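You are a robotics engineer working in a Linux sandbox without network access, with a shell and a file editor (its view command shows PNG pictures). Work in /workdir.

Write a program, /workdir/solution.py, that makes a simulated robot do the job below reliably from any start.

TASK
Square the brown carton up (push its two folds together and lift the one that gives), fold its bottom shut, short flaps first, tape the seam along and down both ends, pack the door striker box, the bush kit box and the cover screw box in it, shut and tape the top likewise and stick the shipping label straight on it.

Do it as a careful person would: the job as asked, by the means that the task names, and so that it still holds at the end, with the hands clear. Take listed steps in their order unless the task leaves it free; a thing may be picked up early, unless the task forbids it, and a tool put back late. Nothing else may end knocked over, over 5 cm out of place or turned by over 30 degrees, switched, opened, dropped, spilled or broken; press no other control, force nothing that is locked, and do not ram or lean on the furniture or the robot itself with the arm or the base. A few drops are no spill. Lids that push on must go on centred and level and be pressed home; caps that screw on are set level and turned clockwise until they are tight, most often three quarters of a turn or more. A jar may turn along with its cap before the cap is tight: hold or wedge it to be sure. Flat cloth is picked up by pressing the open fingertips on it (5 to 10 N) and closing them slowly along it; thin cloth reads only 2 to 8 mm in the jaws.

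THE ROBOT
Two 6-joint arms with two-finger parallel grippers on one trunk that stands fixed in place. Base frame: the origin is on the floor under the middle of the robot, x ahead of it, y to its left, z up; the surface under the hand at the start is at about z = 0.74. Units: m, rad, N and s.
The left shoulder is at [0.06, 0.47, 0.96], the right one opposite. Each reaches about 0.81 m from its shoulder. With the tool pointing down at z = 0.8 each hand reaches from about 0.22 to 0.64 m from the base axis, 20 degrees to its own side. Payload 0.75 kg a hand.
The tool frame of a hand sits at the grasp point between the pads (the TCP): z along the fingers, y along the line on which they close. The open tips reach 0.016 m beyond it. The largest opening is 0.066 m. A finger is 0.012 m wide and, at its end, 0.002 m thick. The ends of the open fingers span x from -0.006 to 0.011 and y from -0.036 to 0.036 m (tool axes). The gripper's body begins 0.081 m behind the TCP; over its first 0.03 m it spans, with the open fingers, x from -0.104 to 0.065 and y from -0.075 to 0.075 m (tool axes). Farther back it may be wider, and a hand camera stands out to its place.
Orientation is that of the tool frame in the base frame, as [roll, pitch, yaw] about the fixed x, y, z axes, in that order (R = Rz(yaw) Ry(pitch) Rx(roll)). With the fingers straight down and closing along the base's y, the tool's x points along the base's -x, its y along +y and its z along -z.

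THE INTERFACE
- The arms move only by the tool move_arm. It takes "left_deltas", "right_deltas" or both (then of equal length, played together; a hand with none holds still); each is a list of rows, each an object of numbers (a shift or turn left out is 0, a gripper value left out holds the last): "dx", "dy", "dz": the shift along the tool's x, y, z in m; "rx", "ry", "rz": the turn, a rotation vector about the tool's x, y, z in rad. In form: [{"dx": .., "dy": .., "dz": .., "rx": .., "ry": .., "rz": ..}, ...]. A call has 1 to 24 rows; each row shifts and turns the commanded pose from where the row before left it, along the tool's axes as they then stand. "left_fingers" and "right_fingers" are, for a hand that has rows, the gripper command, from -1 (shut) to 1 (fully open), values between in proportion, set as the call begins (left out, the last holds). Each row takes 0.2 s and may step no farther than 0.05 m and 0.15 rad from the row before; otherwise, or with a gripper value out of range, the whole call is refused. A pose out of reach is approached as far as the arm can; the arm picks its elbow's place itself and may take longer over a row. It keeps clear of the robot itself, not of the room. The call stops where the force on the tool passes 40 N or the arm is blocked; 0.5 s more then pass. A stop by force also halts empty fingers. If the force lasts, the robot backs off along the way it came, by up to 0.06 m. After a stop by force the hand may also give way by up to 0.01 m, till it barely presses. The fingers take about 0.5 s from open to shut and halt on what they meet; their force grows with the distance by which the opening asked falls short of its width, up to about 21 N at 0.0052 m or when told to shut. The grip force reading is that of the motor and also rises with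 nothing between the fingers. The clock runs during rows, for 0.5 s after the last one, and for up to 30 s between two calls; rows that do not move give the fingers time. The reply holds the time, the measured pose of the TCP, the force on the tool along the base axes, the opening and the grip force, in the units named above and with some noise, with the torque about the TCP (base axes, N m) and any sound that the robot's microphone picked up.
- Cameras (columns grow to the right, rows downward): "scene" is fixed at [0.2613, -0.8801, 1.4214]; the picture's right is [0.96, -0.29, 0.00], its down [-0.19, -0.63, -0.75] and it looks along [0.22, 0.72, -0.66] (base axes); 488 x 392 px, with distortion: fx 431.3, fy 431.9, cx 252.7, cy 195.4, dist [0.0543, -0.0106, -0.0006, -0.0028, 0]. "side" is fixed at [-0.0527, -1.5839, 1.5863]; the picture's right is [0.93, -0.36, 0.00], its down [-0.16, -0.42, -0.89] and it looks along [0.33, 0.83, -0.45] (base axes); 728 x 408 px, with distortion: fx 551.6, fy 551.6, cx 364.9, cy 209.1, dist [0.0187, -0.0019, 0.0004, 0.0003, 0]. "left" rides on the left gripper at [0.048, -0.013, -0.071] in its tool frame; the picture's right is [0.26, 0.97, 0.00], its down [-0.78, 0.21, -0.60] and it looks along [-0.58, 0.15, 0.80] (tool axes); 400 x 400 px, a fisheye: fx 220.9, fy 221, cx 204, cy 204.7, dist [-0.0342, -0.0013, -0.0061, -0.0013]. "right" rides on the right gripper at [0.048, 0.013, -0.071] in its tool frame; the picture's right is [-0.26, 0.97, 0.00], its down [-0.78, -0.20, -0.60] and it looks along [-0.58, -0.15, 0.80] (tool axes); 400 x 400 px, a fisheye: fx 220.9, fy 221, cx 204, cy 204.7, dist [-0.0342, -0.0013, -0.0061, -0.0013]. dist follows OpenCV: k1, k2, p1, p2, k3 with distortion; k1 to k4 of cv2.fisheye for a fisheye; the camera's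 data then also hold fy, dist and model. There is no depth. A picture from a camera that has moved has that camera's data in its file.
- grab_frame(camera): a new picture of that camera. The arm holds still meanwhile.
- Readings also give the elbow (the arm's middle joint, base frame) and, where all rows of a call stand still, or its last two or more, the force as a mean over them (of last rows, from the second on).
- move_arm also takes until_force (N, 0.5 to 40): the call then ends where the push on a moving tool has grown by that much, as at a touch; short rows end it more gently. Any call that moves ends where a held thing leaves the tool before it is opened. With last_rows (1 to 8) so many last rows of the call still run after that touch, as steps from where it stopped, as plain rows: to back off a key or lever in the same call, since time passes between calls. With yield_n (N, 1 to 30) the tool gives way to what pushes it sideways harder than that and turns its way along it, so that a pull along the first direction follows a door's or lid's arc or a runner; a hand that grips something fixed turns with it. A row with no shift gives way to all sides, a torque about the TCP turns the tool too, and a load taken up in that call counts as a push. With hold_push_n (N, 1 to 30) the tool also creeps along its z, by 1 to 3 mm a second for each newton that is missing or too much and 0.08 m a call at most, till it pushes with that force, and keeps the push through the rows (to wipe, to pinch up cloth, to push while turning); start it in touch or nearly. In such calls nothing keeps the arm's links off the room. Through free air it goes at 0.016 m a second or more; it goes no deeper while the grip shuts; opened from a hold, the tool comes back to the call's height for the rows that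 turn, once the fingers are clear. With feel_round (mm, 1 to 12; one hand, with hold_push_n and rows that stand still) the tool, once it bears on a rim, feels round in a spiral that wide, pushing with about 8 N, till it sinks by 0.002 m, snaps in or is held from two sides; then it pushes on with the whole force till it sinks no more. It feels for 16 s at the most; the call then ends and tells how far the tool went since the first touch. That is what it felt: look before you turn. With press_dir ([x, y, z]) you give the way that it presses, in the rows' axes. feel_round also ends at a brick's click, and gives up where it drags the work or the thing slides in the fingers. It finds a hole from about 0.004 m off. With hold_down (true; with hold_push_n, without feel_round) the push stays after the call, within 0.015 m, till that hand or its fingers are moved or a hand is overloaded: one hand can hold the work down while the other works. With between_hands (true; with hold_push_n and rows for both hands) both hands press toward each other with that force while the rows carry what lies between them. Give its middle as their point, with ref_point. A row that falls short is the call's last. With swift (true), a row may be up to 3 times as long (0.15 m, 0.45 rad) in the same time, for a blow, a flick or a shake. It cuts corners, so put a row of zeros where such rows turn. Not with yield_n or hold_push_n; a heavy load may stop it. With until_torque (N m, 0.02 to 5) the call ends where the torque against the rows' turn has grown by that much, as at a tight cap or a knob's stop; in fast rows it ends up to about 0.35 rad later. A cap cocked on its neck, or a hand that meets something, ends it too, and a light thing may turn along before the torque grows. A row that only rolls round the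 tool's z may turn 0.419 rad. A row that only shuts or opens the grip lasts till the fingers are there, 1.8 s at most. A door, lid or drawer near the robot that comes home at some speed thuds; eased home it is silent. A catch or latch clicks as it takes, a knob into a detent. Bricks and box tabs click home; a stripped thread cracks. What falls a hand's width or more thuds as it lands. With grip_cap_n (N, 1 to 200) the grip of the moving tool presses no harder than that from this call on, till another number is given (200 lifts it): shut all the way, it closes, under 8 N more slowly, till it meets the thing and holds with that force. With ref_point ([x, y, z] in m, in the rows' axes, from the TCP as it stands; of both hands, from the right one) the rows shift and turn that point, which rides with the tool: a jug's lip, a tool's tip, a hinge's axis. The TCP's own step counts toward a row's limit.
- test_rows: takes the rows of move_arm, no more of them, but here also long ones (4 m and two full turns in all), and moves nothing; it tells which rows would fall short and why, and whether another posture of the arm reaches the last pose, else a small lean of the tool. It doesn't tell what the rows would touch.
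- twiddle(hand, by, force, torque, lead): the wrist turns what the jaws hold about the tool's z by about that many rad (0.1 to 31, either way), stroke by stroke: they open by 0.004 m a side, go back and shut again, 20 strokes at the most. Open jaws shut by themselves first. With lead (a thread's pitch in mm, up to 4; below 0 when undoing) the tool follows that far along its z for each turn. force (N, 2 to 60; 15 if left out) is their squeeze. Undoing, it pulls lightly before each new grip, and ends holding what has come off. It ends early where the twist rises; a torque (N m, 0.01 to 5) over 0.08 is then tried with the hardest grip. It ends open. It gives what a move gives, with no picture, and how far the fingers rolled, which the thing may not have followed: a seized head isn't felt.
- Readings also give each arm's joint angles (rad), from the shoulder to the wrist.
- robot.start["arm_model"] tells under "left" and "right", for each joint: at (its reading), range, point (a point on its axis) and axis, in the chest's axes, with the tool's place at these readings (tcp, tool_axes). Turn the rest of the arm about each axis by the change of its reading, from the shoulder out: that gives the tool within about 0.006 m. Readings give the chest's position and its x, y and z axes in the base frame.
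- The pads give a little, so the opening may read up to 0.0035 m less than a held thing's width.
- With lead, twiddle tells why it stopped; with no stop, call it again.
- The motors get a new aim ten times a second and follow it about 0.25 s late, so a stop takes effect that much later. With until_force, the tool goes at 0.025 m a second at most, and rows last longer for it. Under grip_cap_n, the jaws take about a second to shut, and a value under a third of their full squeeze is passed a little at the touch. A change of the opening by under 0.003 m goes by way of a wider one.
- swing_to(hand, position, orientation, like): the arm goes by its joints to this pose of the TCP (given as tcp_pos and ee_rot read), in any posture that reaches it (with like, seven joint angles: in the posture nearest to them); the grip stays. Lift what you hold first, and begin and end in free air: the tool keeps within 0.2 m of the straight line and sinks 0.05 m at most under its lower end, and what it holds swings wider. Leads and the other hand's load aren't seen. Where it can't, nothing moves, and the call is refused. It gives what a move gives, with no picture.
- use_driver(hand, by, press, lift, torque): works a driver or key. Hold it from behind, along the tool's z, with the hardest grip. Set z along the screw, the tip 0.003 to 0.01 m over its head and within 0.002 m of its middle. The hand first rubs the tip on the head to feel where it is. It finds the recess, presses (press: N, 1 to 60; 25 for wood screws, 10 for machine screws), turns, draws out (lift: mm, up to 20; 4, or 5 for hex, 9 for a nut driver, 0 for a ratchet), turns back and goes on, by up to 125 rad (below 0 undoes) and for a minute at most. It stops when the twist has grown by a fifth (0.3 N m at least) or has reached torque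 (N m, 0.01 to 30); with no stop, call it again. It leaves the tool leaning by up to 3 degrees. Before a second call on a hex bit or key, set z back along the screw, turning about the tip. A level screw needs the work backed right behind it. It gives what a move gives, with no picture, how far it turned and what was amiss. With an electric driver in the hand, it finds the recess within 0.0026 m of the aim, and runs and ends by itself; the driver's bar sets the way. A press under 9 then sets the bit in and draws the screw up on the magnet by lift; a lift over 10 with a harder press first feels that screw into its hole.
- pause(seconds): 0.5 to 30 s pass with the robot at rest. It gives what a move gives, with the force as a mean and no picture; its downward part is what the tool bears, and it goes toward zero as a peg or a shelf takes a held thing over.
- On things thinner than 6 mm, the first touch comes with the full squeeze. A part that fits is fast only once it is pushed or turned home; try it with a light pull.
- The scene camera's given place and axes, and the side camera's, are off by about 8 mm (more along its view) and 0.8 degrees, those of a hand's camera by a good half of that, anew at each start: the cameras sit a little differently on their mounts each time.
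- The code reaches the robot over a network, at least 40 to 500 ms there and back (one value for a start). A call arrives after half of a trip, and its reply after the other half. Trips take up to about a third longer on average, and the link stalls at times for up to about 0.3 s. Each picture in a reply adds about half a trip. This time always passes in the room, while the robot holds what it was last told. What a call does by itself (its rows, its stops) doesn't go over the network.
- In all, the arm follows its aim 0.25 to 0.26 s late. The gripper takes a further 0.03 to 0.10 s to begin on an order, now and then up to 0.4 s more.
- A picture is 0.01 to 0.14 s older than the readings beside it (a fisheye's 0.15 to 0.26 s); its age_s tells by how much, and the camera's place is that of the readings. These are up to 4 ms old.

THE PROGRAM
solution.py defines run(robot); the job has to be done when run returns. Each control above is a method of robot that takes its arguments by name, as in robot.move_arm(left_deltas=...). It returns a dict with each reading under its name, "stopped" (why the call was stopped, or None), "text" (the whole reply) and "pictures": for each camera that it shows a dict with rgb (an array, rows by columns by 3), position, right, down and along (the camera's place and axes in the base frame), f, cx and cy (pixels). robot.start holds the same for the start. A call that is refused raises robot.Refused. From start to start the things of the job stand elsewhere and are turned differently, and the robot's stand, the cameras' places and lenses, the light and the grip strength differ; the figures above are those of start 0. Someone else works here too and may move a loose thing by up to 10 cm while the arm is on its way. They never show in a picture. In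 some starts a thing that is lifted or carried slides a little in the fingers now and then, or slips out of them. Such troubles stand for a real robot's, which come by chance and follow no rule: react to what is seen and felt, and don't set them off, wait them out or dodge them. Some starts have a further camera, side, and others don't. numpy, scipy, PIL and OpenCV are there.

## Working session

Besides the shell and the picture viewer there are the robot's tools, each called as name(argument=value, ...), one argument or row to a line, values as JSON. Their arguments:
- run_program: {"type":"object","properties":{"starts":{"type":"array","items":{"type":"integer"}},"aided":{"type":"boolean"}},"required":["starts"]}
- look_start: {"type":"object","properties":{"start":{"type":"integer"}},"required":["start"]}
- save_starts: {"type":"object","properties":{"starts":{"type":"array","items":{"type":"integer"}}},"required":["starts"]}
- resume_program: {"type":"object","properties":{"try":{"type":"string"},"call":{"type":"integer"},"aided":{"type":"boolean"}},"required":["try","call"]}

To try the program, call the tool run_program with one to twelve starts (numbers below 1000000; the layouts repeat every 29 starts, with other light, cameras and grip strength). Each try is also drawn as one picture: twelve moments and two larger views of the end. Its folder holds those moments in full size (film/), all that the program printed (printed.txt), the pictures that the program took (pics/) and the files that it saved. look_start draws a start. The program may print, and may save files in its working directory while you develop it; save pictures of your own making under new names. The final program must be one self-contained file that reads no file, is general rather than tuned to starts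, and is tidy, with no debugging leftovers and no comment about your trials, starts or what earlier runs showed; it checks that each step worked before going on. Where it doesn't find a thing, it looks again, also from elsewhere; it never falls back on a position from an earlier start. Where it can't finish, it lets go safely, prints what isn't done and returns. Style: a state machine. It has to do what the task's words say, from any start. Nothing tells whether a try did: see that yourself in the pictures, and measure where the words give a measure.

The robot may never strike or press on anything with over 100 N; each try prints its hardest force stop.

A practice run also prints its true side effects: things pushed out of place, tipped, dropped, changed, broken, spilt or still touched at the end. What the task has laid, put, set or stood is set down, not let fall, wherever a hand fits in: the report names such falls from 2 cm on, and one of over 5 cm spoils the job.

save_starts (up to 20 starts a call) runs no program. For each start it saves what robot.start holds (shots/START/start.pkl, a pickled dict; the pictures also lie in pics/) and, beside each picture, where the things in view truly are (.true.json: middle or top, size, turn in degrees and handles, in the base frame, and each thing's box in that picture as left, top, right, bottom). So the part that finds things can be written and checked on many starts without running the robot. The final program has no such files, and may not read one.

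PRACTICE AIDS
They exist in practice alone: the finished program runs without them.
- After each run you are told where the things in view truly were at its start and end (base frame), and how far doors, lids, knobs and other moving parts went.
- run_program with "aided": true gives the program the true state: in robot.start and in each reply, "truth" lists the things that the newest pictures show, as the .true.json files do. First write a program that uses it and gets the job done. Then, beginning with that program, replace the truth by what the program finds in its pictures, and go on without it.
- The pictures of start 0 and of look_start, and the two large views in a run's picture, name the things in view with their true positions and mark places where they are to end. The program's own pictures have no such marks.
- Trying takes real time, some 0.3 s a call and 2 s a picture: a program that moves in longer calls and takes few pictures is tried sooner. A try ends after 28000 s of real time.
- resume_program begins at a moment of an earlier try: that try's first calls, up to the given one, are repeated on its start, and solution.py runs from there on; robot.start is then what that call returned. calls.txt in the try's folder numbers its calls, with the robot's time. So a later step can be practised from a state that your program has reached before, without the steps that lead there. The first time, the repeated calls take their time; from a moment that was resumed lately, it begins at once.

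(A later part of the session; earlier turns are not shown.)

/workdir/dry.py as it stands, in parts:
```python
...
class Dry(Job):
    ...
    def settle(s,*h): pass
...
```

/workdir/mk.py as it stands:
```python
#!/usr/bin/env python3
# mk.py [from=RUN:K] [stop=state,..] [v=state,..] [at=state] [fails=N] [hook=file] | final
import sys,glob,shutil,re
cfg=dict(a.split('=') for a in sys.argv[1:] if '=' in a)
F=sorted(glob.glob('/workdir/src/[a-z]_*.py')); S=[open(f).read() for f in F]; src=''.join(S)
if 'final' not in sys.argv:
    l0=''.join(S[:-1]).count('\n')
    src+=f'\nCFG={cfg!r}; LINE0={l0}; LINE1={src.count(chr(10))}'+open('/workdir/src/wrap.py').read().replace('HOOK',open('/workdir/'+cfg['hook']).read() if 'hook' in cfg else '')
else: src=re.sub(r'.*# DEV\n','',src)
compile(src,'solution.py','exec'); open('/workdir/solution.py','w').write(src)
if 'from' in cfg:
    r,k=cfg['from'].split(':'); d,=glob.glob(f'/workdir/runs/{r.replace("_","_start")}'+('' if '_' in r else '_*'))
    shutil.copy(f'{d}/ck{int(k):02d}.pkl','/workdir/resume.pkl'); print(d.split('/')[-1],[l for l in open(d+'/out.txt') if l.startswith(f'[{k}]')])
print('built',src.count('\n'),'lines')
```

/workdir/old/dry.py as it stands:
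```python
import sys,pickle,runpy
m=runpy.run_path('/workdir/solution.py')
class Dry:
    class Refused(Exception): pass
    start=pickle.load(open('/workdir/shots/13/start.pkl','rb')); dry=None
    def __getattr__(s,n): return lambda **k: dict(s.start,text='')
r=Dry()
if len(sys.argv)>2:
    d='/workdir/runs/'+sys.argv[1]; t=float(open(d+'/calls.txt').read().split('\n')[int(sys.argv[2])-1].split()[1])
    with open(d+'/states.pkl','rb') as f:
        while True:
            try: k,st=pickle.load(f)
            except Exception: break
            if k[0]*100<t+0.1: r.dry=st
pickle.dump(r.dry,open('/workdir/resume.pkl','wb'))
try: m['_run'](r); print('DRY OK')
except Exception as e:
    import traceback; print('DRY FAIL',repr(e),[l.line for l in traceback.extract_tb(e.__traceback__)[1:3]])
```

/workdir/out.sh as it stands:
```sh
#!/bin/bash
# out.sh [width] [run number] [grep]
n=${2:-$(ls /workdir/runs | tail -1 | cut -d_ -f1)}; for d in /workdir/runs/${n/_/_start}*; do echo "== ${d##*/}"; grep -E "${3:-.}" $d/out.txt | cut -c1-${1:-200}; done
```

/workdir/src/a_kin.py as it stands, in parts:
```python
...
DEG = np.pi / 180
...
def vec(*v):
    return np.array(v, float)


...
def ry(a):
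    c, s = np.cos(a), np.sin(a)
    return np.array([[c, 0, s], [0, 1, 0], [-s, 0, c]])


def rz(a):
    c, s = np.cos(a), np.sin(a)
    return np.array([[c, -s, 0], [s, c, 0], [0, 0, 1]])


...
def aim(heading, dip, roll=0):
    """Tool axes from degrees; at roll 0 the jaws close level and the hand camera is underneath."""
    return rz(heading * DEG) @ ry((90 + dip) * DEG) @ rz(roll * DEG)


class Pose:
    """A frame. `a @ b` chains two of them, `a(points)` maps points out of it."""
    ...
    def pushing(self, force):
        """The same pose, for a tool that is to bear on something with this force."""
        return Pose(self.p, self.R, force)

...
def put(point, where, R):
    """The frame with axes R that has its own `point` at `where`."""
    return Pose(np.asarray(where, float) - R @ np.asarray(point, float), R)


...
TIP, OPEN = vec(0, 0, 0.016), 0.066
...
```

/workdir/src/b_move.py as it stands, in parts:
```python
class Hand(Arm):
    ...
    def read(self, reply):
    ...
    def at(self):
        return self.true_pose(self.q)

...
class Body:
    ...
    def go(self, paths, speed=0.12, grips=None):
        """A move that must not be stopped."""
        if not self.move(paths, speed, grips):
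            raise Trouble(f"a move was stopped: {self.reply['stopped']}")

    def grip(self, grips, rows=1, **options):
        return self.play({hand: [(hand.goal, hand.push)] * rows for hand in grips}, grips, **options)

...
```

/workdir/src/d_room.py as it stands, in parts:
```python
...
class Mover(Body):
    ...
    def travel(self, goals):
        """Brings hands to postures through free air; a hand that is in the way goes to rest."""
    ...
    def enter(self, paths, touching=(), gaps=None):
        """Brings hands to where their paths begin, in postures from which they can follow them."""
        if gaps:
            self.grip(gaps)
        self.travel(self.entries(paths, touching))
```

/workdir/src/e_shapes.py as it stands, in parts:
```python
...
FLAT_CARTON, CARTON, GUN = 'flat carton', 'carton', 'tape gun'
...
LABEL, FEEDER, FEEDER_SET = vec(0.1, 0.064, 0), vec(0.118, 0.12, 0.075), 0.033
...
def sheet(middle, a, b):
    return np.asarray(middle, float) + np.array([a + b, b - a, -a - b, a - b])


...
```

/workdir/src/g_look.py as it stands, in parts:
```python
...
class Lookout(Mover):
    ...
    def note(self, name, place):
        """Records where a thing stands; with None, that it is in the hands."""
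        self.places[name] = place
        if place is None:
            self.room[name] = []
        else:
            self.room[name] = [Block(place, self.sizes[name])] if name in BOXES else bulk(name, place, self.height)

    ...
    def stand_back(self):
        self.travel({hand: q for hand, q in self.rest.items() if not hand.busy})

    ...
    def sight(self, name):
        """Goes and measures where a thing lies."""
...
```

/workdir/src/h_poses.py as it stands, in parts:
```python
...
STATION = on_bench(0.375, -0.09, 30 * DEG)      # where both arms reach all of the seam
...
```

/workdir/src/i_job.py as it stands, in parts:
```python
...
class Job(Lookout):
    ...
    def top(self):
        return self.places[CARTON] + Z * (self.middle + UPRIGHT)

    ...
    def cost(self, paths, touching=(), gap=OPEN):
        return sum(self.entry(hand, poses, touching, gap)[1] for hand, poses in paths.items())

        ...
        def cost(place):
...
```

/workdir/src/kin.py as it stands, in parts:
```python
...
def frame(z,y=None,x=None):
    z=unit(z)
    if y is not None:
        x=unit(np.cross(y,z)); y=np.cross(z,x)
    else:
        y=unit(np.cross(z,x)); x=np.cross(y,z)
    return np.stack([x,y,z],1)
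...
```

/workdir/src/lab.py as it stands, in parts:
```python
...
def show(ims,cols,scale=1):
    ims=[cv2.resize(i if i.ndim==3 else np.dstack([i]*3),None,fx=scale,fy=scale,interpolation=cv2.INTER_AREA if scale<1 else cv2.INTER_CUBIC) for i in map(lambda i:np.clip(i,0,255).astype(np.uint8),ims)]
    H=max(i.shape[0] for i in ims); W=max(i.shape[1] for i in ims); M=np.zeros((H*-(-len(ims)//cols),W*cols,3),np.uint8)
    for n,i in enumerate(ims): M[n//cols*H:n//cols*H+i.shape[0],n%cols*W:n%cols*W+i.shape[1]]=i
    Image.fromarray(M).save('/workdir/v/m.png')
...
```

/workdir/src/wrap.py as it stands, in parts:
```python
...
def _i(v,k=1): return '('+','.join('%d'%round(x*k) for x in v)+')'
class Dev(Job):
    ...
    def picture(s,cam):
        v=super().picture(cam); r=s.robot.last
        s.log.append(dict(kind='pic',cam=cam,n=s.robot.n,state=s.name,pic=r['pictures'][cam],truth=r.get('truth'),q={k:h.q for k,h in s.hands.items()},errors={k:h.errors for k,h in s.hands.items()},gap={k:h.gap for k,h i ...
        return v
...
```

View /workdir/v/m.png

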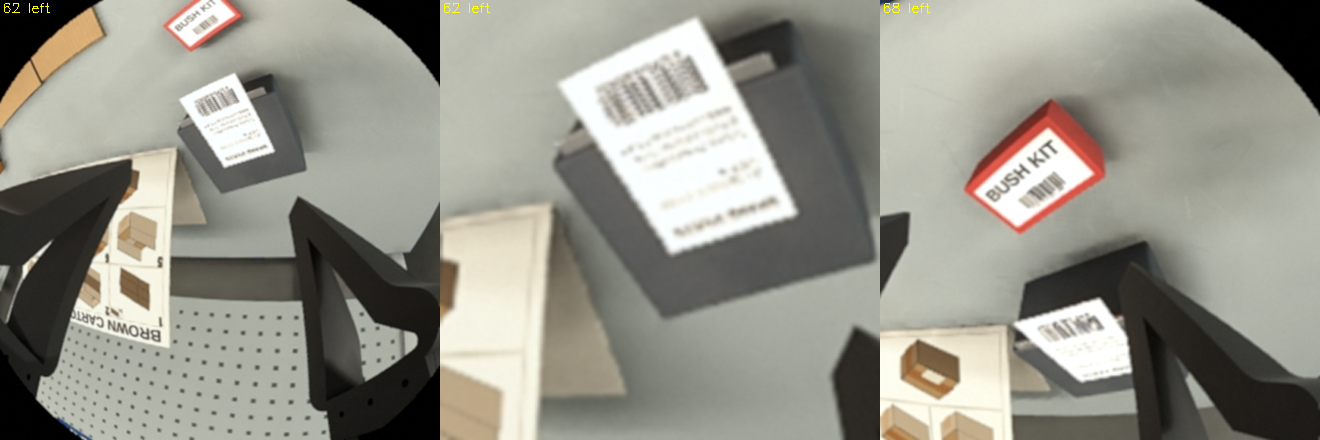

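```bash
cd /workdir; cat > hook.py <<'E'
def label_grip(skew,roll): return put(TIP+X*0.0025,(-0.037,0.014,0),aim(skew,0,roll))
def lab(s,*cams):
    for c in cams or ['scene']: s.picture(c)
    T={t['name']:t for t in s.robot.last.get('truth')}
    print('  #%d'%s.robot.n,'tip',_i(s.left.at(TIP),1e3),*[(n[:5],{k:v for k,v in T[n].items() if k not in('box','name')}) for n in T if 'label' in n and 'feeder' not in n],T.get('label feeder',{}).get('centre'))
Dev.lab=lab
def bent(frame,tilt,lift=0,ahead=0):
    e=vec(-0.035,0,0); return frame@put(e,e+(ahead,0,lift),ry(tilt*DEG))
def take_label(s):
    left,right=s.both
    s.travel({right:s.rest[right]})
    place=s.sight('label')+Z*FEEDER[2]
    def path(g):
        p=bent(place,18)@g
        return [p@Pose(-Z*0.05)+Z*0.02,p@Pose(-Z*0.035),p]
    opts=[(s.cost({left:path(g)},['label','bench'],0.02),k,r,g) for k in(-45,) for r in(90,-90) for g in [label_grip(k,r)]]
    print([o[:3] for o in opts]); g=s.lgrip=min(opts,key=lambda o:o[0])[3]
    s.enter({left:path(g)},['label','bench'],{left:0.024})
    s.go({left:path(g)[1]}); s.settle(left); s.lab('left','scene')
    s.go({left:path(g)[2]},0.04); s.settle(left); s.lab('left','scene')
    s.grip({left:0}); s.lab('left','scene')
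    for lift,ahead,t in ((0.01,0,18),(0.03,0.005,22),(0.06,0.02,25),(0.12,0.02,18)):
        s.go({left:bent(place,t,lift,ahead)@g},0.03); s.lab('left','scene')
    return s.stick_label
def stick_label(s): pass
Dev.take_label=take_label; Dev.stick_label=stick_label
E
./mk.py from=074:22 hook=hook.py v=take_label stop=stick_label
```

```text
074_start18 ['[22] take_label #462 t1013 r291\n']
built 1958 lines
```

resume_program(
  try="074_start18",
  call=462,
  aided=true,
)

```text
start 18: the program ran to its end; ended at 1066 s after 38 calls; force stops 0; side effects: sp label is still touched; picture: runs/075_start18/film.png
truly, at the start (base frame, m): brown carton middle [0.393, -0.068, 0.742], turned -86.0 degrees; door striker box middle [0.352, 0.178, 0.761], turned -72.0 degrees; brown carton inside top [0.348, -0.072, 0.818], turned -86.0 degrees; bush kit box middle [0.536, 0.183, 0.758], turned 117.0 degrees; cover screw box middle [0.32, 0.33, 0.755], turned -131.0 degrees; shipping label middle [0.656, 0.194, 0.815], turned -73.0 degrees; brown carton front bottom flap middle [0.304, -0.075, 0.742], turned to 0.0 degrees (shut 90.0, open 0.0); brown carton left bottom flap middle [0.305, -0.04, 0.748], turned to 0.0 degrees (shut 90.0, open 0.0); brown carton left wall middle [0.39, -0.033, 0.748], turned to 2.0 degrees (shut 90.0, open 0.0); brown carton back bottom flap middle [0.315, -0.224, 0.751], turned to 0.0 degrees (shut 90.0, open 0.0); brown carton back wall middle [0.404, -0.218, 0.751], turned to 178.0 degrees (shut 90.0, open 0.0); brown carton right bottom flap middle [0.321, -0.259, 0.744], turned to -0.0 degrees (shut 90.0, open 0.0); brown carton right wall middle [0.406, -0.253, 0.744], turned to 2.0 degrees (shut 90.0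, open 0.0); brown carton left top flap middle [0.475, -0.027, 0.748], turned to 0.0 degrees (shut 90.0, open 0.0); brown carton front top flap middle [0.481, -0.062, 0.742], turned to 0.0 degrees (shut 90.0, open 0.0); brown carton back top flap middle [0.492, -0.211, 0.751], turned to 0.0 degrees (shut 90.0, open 0.0)
truly, at the end (base frame, m): brown carton middle [0.447, -0.052, 0.792], turned -61.0 degrees; brown carton inside top [0.38, -0.089, 0.748], turned -61.0 degrees; shipping label middle [0.67, 0.198, 0.917], turned -73.0 degrees; label feeder middle [0.687, 0.203, 0.777], turned -73.0 degrees; brown carton front top flap middle [0.414, -0.07, 0.843], turned to 90.1 degrees (shut 90.0, open 0.0); brown carton left top flap middle [0.347, -0.026, 0.839], turned to 89.8 degrees (shut 90.0, open 0.0); brown carton left wall middle [0.327, 0.007, 0.792], turned to 87.8 degrees (shut 90.0, open 0.0); leaflet middle [0.811, -0.12, 0.873], turned -91.0 degrees; brown carton front bottom flap middle [0.414, -0.07, 0.742], turned to 90.0 degrees (shut 90.0, open 0.0); brown carton right top flap middle [0.415, -0.156, 0.839], turned to 89.8 degrees (shut 90.0, open 0.0); brown carton back top flap middle [0.349, -0.112, 0.843], turned to 89.7 degrees (shut 90.0, open 0.0)
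truly, parts that move: brown carton front bottom flap turns from 90 (shut) to 0 (open) degrees: 0 at the start, 0 to 90 on the way, 90 at the end; brown carton left bottom flap turns from 90 (shut) to 0 (open) degrees: 0 at the start, 0 to 89.7 on the way, 89.7 at the end; brown carton left wall turns from 90 (shut) to 0 (open) degrees: 2 at the start, 2 to 87.8 on the way, 87.8 at the end; brown carton back bottom flap turns from 90 (shut) to 0 (open) degrees: 0 at the start, 0 to 90 on the way, 90 at the end; brown carton back wall turns from 90 (shut) to 0 (open) degrees: 178 at the start, 92.2 to 178 on the way, 92.2 at the end; brown carton right bottom flap turns from 90 (shut) to 0 (open) degrees: -0 at the start, -0 to 89.7 on the way, 89.7 at the end; brown carton right wall turns from 90 (shut) to 0 (open) degrees: 2 at the start, 2 to 87.8 on the way, 87.8 at the end; brown carton left top flap turns from 90 (shut) to 0 (open) degrees: 0 at the start, 0 to 125.3 on the way, 89.8 at the end
```

```bash
cd /workdir; ./out.sh 230
```

```text
== 075_start18
[22] take_label #462 t1014 r0
  #466 measure label True (651,193) 16 err (-5,-1)-0.9
[(np.float64(0.41180472207967433), -45, 90), (np.float64(0.5559190624925644), -45, -90)]
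  #467 L555 l(579,192,922)e(2,2,1)F(-5,3,1)g23.8
  #470 L555 l(568,219,827)e(0,2,1)F(-3,2,2)g23.8
  #474 tip (582,211,825) ('shipp', {'centre': [0.656, 0.194, 0.815], 'size': [0.064, 0.1, 0.0], 'yaw': -73.0, 'tilt': 0, 'foot_top_z': [0.814, 0.816]}) [0.687, 0.203, 0.777]
  #475 L555 l(597,202,820)e(-1,0,0)F(-4,3,2)g23.8
  #478 tip (610,193,817) ('shipp', {'centre': [0.656, 0.194, 0.815], 'size': [0.064, 0.1, 0.0], 'yaw': -73.0, 'tilt': 0, 'foot_top_z': [0.814, 0.816]}) [0.687, 0.203, 0.777]
  #479 L555 l(597,202,820)e(1,-2,4)F(-12,7,8)g0.3
  #482 tip (612,192,820) ('shipp', {'centre': [0.656, 0.194, 0.82], 'size': [0.064, 0.1, 0.0], 'yaw': -73.0, 'tilt': 0, 'foot_top_z': [0.815, 0.825]}) [0.687, 0.203, 0.777]
  #483 L555 l(597,202,830)e(0,-1,-3)F(3,-2,-4)g0.3
  #486 tip (610,193,823) ('shipp', {'centre': [0.655, 0.195, 0.822], 'size': [0.064, 0.1, 0.0], 'yaw': -73.0, 'tilt': 4, 'foot_top_z': [0.815, 0.829]}) [0.687, 0.203, 0.777]
  #487 L555 l(602,204,851)e(-2,-4,-3)F(0,0,-4)g0.3
  #490 tip (614,191,844) ('shipp', {'centre': [0.657, 0.192, 0.833], 'size': [0.064, 0.1, 0.0], 'yaw': -73.0, 'tilt': 21, 'foot_top_z': [0.815, 0.851]}) [0.687, 0.203, 0.777]
  #491 L555 l(617,208,881)e(-1,-3,-3)F(0,0,-3)g0.3
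  #494 tip (630,196,874) ('shipp', {'centre': [0.668, 0.196, 0.855], 'size': [0.064, 0.1, 0.0], 'yaw': -73.0, 'tilt': 35, 'foot_top_z': [0.828, 0.881]}) [0.687, 0.203, 0.777]
  #495 L555 l(616,208,940)e(0,-1,-2)F(5,-1,-3)g0.3
  #498 tip (630,199,934) ('shipp', {'centre': [0.67, 0.198, 0.917], 'size': [0.064, 0.1, 0.0], 'yaw': -73.0, 'tilt': 29, 'foot_top_z': [0.895, 0.939]}) [0.687, 0.203, 0.777]
[23] stick_label #498 t1063 r47
  #500 T yaw-61 tilt90 btf=89.7 fbf=90 ftf=90.1 in[0.38,-0.089,0.748] lbf=89.7 ltf=89.8 lw=87.8 rtf=89.8
END t1063 r49
```

```bash
cd /workdir; ./pv.py 075 4 0.8 473 477 481 497 478:130,20,330,170 486:130,20,330,170 490:130,20,330,170 498:130,0,330,150
```

```text
(no output)
```

View /workdir/v/m.png

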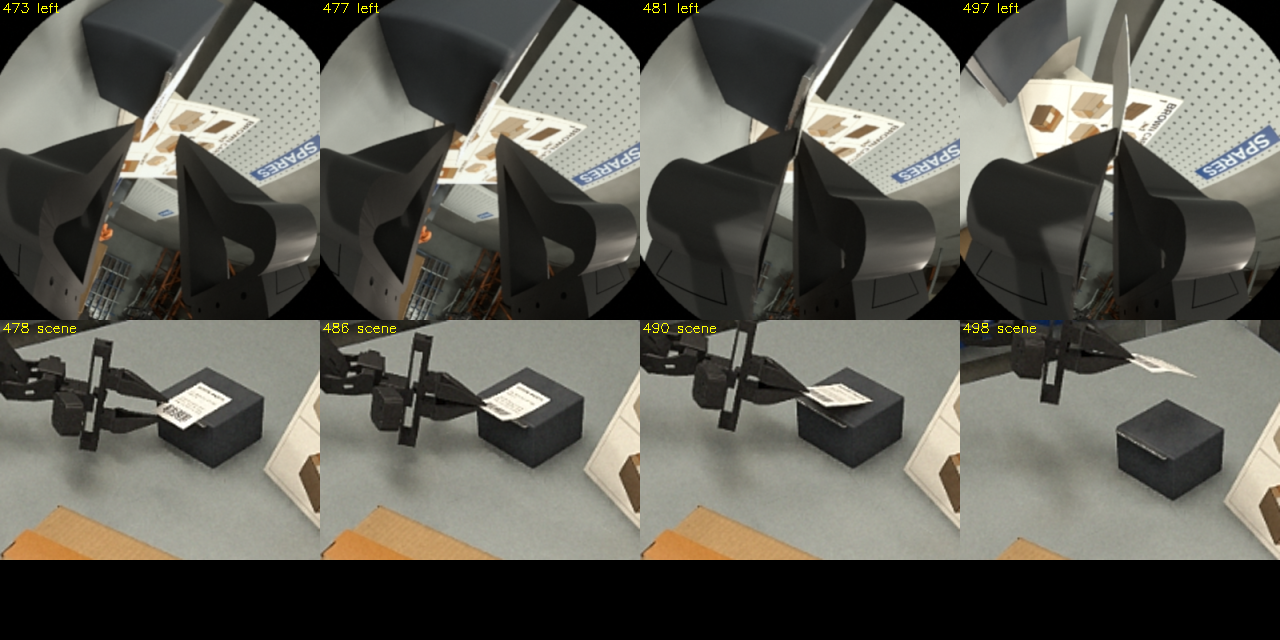

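```bash
cd /workdir
python3 - <<'E'
s=open('/workdir/hook.py').read()
s=s.replace("; s.lab('left','scene')","").replace("def stick_label(s): pass\n",'''def stick_label(s):
    left,right=s.both; g=s.lgrip; top=s.top
    L=top@Pose((0.04,0,0),rz(-np.pi/2))
    def press(x,y,z=0,f=0): return (L@put(TIP+X*(-0.006),(x,y,z),aim(180,60))).pushing(-f*Z)
    s.grip({right:0.03})
    s.enter({left:[bent(L,12,0.06)@g,bent(L,10,0.008)@g],right:[press(0.09,0,0.08),press(0.03,0)]},[CARTON])
    s.settle(left); s.lab('left','right','scene')
    s.go({left:bent(L,10,0.02)@g},0.03); s.lab('left','right','scene')
    s.go({left:bent(L,8,0.008)@g},0.03); s.lab('left','right','scene')
    s.go({right:[press(0.035,0,0.02),press(0.035,0,0,8),press(0.035,0,0.012),press(0.01,0,0.012),press(0.01,0,0,8)]},0.04); s.lab('left','right','scene')
    s.grip({left:0.008}); s.lab('left','right','scene')
    s.go({left:left.aim@Pose(-Z*0.04)},0.03); s.lab('left','right','scene')
    s.go({left:left.aim@Pose(-Z*0.03)+Z*0.08})
    s.go({right:[press(0.01,0,0.02),press(0.09,0,0.08)]}); s.lab('left','right','scene')
    for x in (-0.015,-0.04):
        s.go({right:[press(x,0,0.02),press(x,0,0,8),press(x,0,0.02)]},0.04)
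    s.go({right:[press(0.09,0,0.08)]}); s.lab('left','right','scene')
    s.stand_back(); s.lab('scene','side')
''')
open('/workdir/hook.py','w').write(s)
E
./mk.py from=074:22 hook=hook.py v=stick_label
```

```text
074_start18 ['[22] take_label #462 t1013 r291\n']
built 1975 lines
```

resume_program(
  try="074_start18",
  call=462,
  aided=true,
)

```text
start 18: the program ran to its end; ended at 1140 s after 76 calls; force stops 0; side effects: none; picture: runs/076_start18/film.png
truly, at the start (base frame, m): brown carton middle [0.393, -0.068, 0.742], turned -86.0 degrees; door striker box middle [0.352, 0.178, 0.761], turned -72.0 degrees; brown carton inside top [0.348, -0.072, 0.818], turned -86.0 degrees; bush kit box middle [0.536, 0.183, 0.758], turned 117.0 degrees; cover screw box middle [0.32, 0.33, 0.755], turned -131.0 degrees; shipping label middle [0.656, 0.194, 0.815], turned -73.0 degrees; brown carton front bottom flap middle [0.304, -0.075, 0.742], turned to 0.0 degrees (shut 90.0, open 0.0); brown carton left bottom flap middle [0.305, -0.04, 0.748], turned to 0.0 degrees (shut 90.0, open 0.0); brown carton left wall middle [0.39, -0.033, 0.748], turned to 2.0 degrees (shut 90.0, open 0.0); brown carton back bottom flap middle [0.315, -0.224, 0.751], turned to 0.0 degrees (shut 90.0, open 0.0); brown carton back wall middle [0.404, -0.218, 0.751], turned to 178.0 degrees (shut 90.0, open 0.0); brown carton right bottom flap middle [0.321, -0.259, 0.744], turned to -0.0 degrees (shut 90.0, open 0.0); brown carton right wall middle [0.406, -0.253, 0.744], turned to 2.0 degrees (shut 90.0, open 0.0); brown carton left top flap middle [0.475, -0.027, 0.748], turned to 0.0 degrees (shut 90.0, open 0.0); brown carton front top flap middle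 [0.481, -0.062, 0.742], turned to 0.0 degrees (shut 90.0, open 0.0); brown carton back top flap middle [0.492, -0.211, 0.751], turned to 0.0 degrees (shut 90.0, open 0.0)
truly, at the end (base frame, m): brown carton middle [0.447, -0.051, 0.792], turned -61.0 degrees; shipping label middle [0.418, -0.071, 0.845], turned -151.0 degrees
truly, parts that move: brown carton front bottom flap turns from 90 (shut) to 0 (open) degrees: 0 at the start, 0 to 90 on the way, 90 at the end; brown carton left bottom flap turns from 90 (shut) to 0 (open) degrees: 0 at the start, 0 to 0 on the way, 0 at the end; brown carton left wall turns from 90 (shut) to 0 (open) degrees: 2 at the start, 2 to 87.8 on the way, 87.7 at the end; brown carton back bottom flap turns from 90 (shut) to 0 (open) degrees: 0 at the start, 0 to 0 on the way, 0 at the end; brown carton back wall turns from 90 (shut) to 0 (open) degrees: 178 at the start, 92.2 to 178 on the way, 92.3 at the end; brown carton right bottom flap turns from 90 (shut) to 0 (open) degrees: -0 at the start, -0 to -0 on the way, -0 at the end; brown carton right wall turns from 90 (shut) to 0 (open) degrees: 2 at the start, 2 to 87.8 on the way, 87.7 at the end; brown carton left top flap turns from 90 (shut) to 0 (open) degrees: 0 at the start, 0 to 89.9 on the way, 89.9 at the end
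```

```bash
cd /workdir; ./out.sh 230 | sed "s/'size': \[[^]]*\], //"
```

```text
== 076_start18
[22] take_label #462 t1014 r0
  #466 measure label True (651,193) 16 err (-5,-1)-0.9
[(np.float64(0.4118525931348234), -45, 90), (np.float64(0.555961340901359), -45, -90)]
[23] stick_label #477 t1044 r20
  #478 L555 r(135,-667,1107)e(-1,3,2)F(0,0,0)g29.7
  #488 tip (403,-35,906) ('shipp', {'centre': [0.414, -0.071, 0.889], 'yaw': -153.0, 'tilt': 25, 'foot_top_z': [0.868, 0.91]}) [0.687, 0.203, 0.777]
  #489 L555 l(409,-18,868)e(0,-1,0)F(-5,4,2)g0.0
  #494 tip (404,-35,866) ('shipp', {'centre': [0.416, -0.073, 0.857], 'yaw': -151.0, 'tilt': 16, 'foot_top_z': [0.845, 0.87]}) [0.687, 0.203, 0.777]
  #495 L555 l(409,-18,855)e(2,-1,6)F(-4,4,6)g0.0
  #500 tip (407,-34,860) ('shipp', {'centre': [0.418, -0.073, 0.854], 'yaw': -152.0, 'tilt': 12, 'foot_top_z': [0.845, 0.863]}) [0.687, 0.203, 0.777]
  #501 L555 r(423,-94,856)e(2,0,5)F(3,-2,15)g30.1
  #506 tip (408,-34,860) ('shipp', {'centre': [0.419, -0.073, 0.854], 'yaw': -151.0, 'tilt': 23, 'foot_top_z': [0.845, 0.863]}) [0.687, 0.203, 0.777]
  #507 L555 l(409,-18,855)e(5,-2,10)F(-2,2,6)g7.3
  #512 tip (409,-35,864) ('shipp', {'centre': [0.419, -0.073, 0.854], 'yaw': -151.0, 'tilt': 25, 'foot_top_z': [0.845, 0.864]}) [0.687, 0.203, 0.777]
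  #513 L555 l(420,20,859)e(2,1,-5)F(5,-4,-4)g8.0
  #518 tip (417,6,854) ('shipp', {'centre': [0.418, -0.071, 0.848], 'yaw': -151.0, 'tilt': 7, 'foot_top_z': [0.845, 0.852]}) [0.687, 0.203, 0.777]
  #519 L555 l(429,49,942)e(5,2,-4)F(5,-3,-3)g8.0
  #520 L555 r(461,-164,936)e(0,-1,-3)F(0,0,-3)g29.7
  #525 tip (429,36,937) ('shipp', {'centre': [0.418, -0.071, 0.845], 'yaw': -151.0, 'tilt': 0, 'foot_top_z': [0.845, 0.846]}) [0.687, 0.203, 0.777]
  #526 L555 r(411,-72,876)e(0,-3,-4)F(0,-1,-3)g29.7
  #527 L555 r(399,-50,876)e(2,-2,-4)F(3,1,-2)g29.7
  #528 L555 r(461,-164,936)e(0,-2,-3)F(0,0,-3)g29.7
  #533 tip (429,36,939) ('shipp', {'centre': [0.418, -0.071, 0.845], 'yaw': -151.0, 'tilt': 0, 'foot_top_z': [0.845, 0.846]}) [0.687, 0.203, 0.777]
  #538 tip (258,387,1092) ('shipp', {'centre': [0.418, -0.071, 0.845], 'yaw': -151.0, 'tilt': 0, 'foot_top_z': [0.845, 0.846]}) None
END t1139 r126
```

```bash
cd /workdir; ./pv.py 076 4 0.8 487 505 511 517 488:100,100,340,280 512:100,100,340,280 518:100,100,340,280 537:100,100,340,280 503 515 524 532
```

```text
(no output)
```

View /workdir/v/m.png

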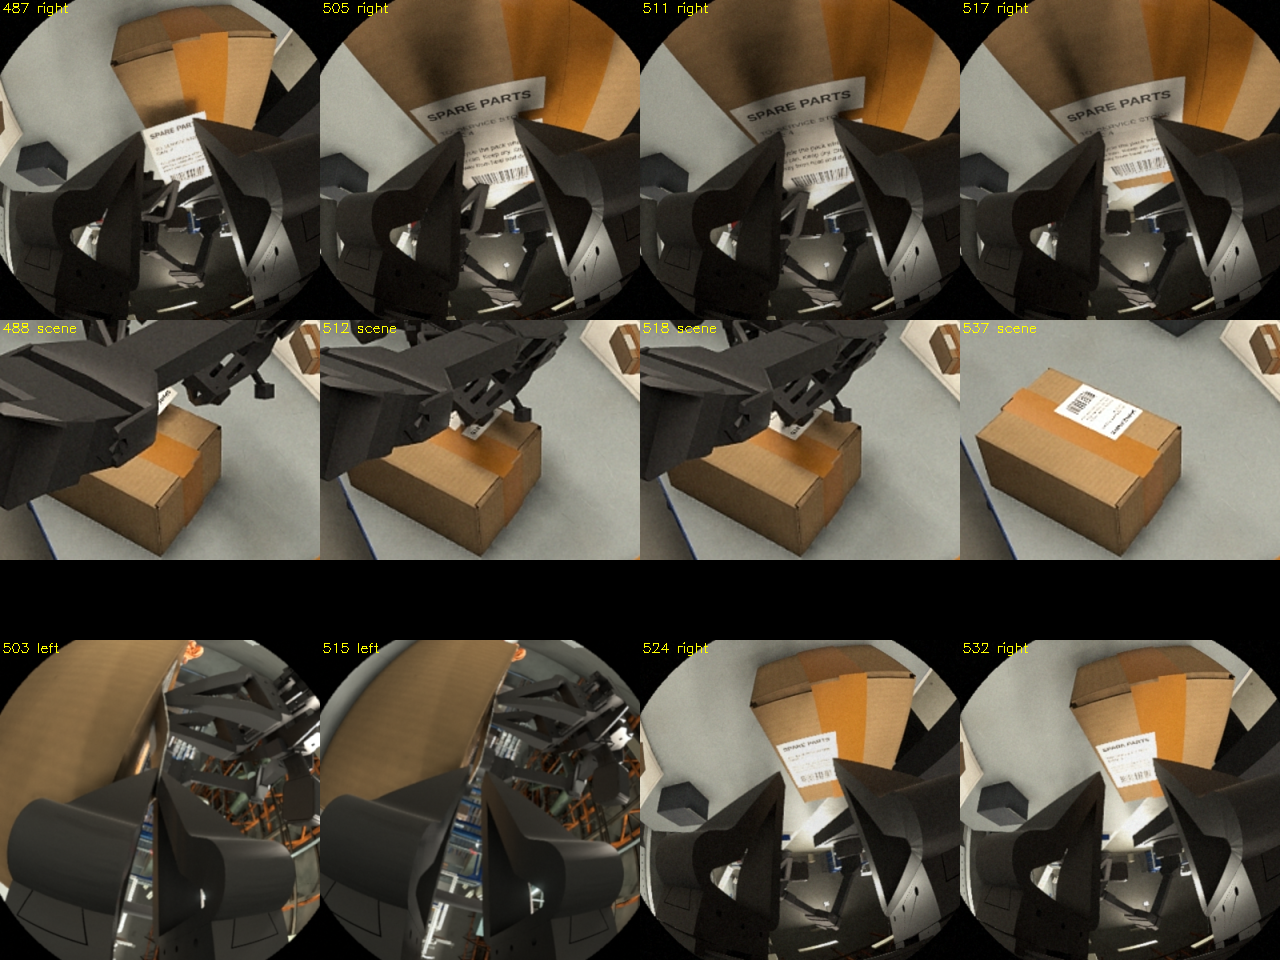

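```bash
cd /workdir; cp hook.py old/hook_label.py; cat dry.py ed.py src/why.py
```

```text
# kinematic dry run of the whole job on layouts: python3 dry.py 0 1 2 ... (-v)
exec(open('/workdir/src/lab.py').read())
import traceback; V='-v' in sys.argv; sys.argv=[a for a in sys.argv if a!='-v']
class Fake:
    class Refused(Exception): pass
GUNFIX={0:(0.484,-0.57),5:(0.484,-0.55),17:(0.484,-0.42),19:(0.484,-0.46),23:(0.484,-0.5),27:(0.484,-0.616),15:(0.43,-0.555)}
class Dry(Job):
    def __init__(s,n):
        r=Fake(); r.start=pickle.load(open(f'/workdir/shots/{n}/start.pkl','rb')); super().__init__(r); s.n=n; s.notes=[]; s.rows=0; s.state=''
        T=TR[n]; P=lambda t,o=0: on_bench(*t['centre'][:2],(t['yaw']+o)*DEG); v=shot(n)
        s.true={k:P(T[k]) for k in BOXES}; s.true.update({FLAT_CARTON:P(T['brown carton']),'label':P(T['shipping label'],90),'leaflet':spot_leaflet(v) or on_bench(0.78,-0.2,0)})
        s.true[GUN]=on_bench(*GUNFIX[n],10*DEG) if n in GUNFIX else spot_gun(v)
        for h in s.both: h.set_errors(np.random.default_rng(n).normal(size=16)*ARM_SPREAD*0.8)
    def warn(s,t):
        t=s.state[:12]+':'+t
        if t not in s.notes: s.notes.append(t)
    def tracks(s,paths,speed):
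        tr=super().tracks(paths,speed)
        for h,p in paths.items():
            p=p[-1] if isinstance(p,list) else p; lean=h.true_pose(tr[h][-1][0]).apart(p)[1]/DEG
            if lean>6: s.warn('%s lean%d'%(h.side[0],lean//3*3))
        return tr
    def play(s,tracks,grips=None,**o):
        s.heard='rip'
        for h,g in (grips or {}).items(): h.gap=g if g>0 else s.expect
        n=len(next(iter(tracks.values()))); s.rows+=n+3
        for i in range(n):
            for h,t in tracks.items(): h.command(*t[i]); h.q=h.goal.copy()
            if i%2==0:
                for h in tracks:
                    sh=s.shape(h)[PAST_ELBOW]
                    for k in ('stand','walls','label','leaflet',GUN):
                        if not(k==GUN and 'gun' in s.state or k=='label' and 'label' in s.state) and any(b.distance(sh)<-0.002 for b in s.room.get(k,[])): s.warn(h.side[0]+' hits '+k+(str(h.at.p.round(2))+str(np.argmin([min(b.distance(x[None]) for b in s.room[k]) for x in sh])) if V else ''))
                if between(s.shape(s.left),s.shape(s.right))<-0.005: s.warn('arms'+(str([h.q.round(1) for h in s.both]) if V else ''))
        return True
    def swing(s,h,q,splits=2): h.command(q); h.q=q.copy(); s.rows+=12; return True
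    def wait(s,t): s.rows+=t*5
    def settle(s,*h): pass
    def picture(s,c): s.rows+=4; s.pics+=1; return types.SimpleNamespace()
    pics=0; expect=0
    def search(s,name,spot,first=()): s.note(name,s.true[name])
    def measure(s,name,views): s.expect=s.sizes[name][1] if name in BOXES else 0.02 if name==GUN else 0; return True
    def measure_carton(s,v,l): s.expect=0; return True
    def learn_arms(s):
        global calibrate
        calibrate=lambda v,p,r:(types.SimpleNamespace(shares=np.ones(9)),p); super().learn_arms()
    def pick(s,h,name,g):
        if s.state=='make_room':
            s.notes.append('park-'+h.side[0]+name[0])
            if sum(n[:4]=='park' for n in s.notes)>7: raise Exception('endless parking')
        return super().pick(h,name,g)
    def slide(s,w): s.notes.append('slide%d'%len(w)); super().slide(w)
    def step(s,state): s.state=state.__name__; return state()
mounting=lambda v,p:None; right_way_round=lambda v,p:p
def one(n):
    t=time.time(); j=Dry(n); e='OK'
    try: j.run()
    except Exception as x: e='FAIL %s %r %s'%(j.state,x,[l.line[:70] for l in traceback.extract_tb(x.__traceback__) if 'i_job' in l.filename][-1:])
    return '%d %s %s t%d p%d cpu%d'%(n,e,', '.join(j.notes),j.rows/5,j.pics,time.time()-t)
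if __name__=='__main__':
    from multiprocessing import Pool
    for l in Pool(2).imap(one,[int(a) for a in sys.argv[1:]] or range(29)): print(l,flush=True)
def sub(f,*pairs):
    import glob
    p=glob.glob('/workdir/src/'+f+'_*.py')[0] if len(f)==1 else '/workdir/'+f; s=open(p).read()
    for a,b in zip(pairs[::2],pairs[1::2]):
        if s.count(a)!=1: raise SystemExit(f'{f}: {s.count(a)} matches for {a[:70]!r}')
        s=s.replace(a,b)
    open(p,'w').write(s)
def fn(f,name,text):
    """replace a function/method by name"""
    import glob,re
    p=glob.glob('/workdir/src/'+f+'_*.py')[0]; L=open(p).read().split('\n')
    idx=[i for i,l in enumerate(L) if re.match(r'(    )?def '+name+r'\(',l)]
    if len(idx)!=1: raise SystemExit(f'{name}: {len(idx)} defs')
    i=idx[0]; ind=len(L[i])-len(L[i].lstrip()); k=i+1
    while k<len(L) and (not L[k].strip() or len(L[k])-len(L[k].lstrip())>ind): k+=1
    while not L[k-1].strip(): k-=1
    new=text.strip('\n').split('\n') if text.strip() else []
    if not new: k+=1 if ind else 2
    open(p,'w').write('\n'.join(L[:i]+new+L[k:]))
exec(open('/workdir/dry.py').read().split("def one")[0])
def why(j,hand,poses,touching=(),gap=None):
    print(hand.side,'stretch',np.round([hand.stretch(p) for p in poses],2))
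    for first in hand.solutions(poses[0]):
        q=first; print(' first',first.round(2))
        for i,(a,b) in enumerate(zip(poses,poses[1:])):
            r=hand.rehearse(q,[a,b],hand.bears_at)
            if r is None: print('  ',i,'FAIL'); break
            q=r[0][-1]; sh=j.shape(hand,q,gap)
            near={k:round(min(b.distance(sh[PAST_ELBOW]) for b in v),3) for k,v in j.room.items() if v and min(b.distance(sh[PAST_ELBOW]) for b in v)<0.02}
            print('  ',i,q.round(2),'lean%.0f'%(r[1]/DEG),'room%.3f'%min(j.clearance(hand,x,None,touching,gap) for x in r[0]),near)
```

```bash
cd /workdir; export OMP_NUM_THREADS=1 OPENBLAS_NUM_THREADS=1; nproc; cat > /tmp/pl.py <<'E'
exec(open('/workdir/dry.py').read().split("def one")[0])
def topview(j,room=None,k=260,extra=()):
    im=np.full((int(0.78*k),int(1.25*k),3),255,np.uint8)
    P=lambda p:np.int32(np.c_[(0.5-p[:,1])*k,(0.93-p[:,0])*k])
    col={FLAT_CARTON:(200,150,80),CARTON:(150,100,0),GUN:(255,120,0),'label':(60,60,60),'leaflet':(180,180,180),'door striker box':(0,0,255),'bush kit box':(255,0,0),'cover screw box':(0,160,0)}
    for n,bl in (room or j.room).items():
        for b in bl:
            if n in col: cv2.fillPoly(im,[P(b.frame(sheet((0,0,0),X*b.half[0],Y*b.half[1])))],col[n])
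    cv2.polylines(im,[P(STATION(sheet((0,0,0),X*.078,Y*.113)))],1,(0,0,0)); cv2.polylines(im,[P(np.array([(.22,.42),(.22,-.75)]))],1,(0,0,0))
    for e in extra: cv2.polylines(im,[P(e)],1,(255,0,255))
    cv2.putText(im,str(j.n),(2,14),0,.5,(0,0,0)); im[:,-1]=0; im[-1]=0
    return im
if __name__=='__main__':
    ims=[]
    for n in range(29):
        j=Dry(n)
        for k in ('leaflet',*j.true): j.note(k,j.true[k])
        ims.append(topview(j,k=200))
    show(ims,5)
E
cp /tmp/pl.py src/plan_view.py; python3 /tmp/pl.py
```

```text
1
```

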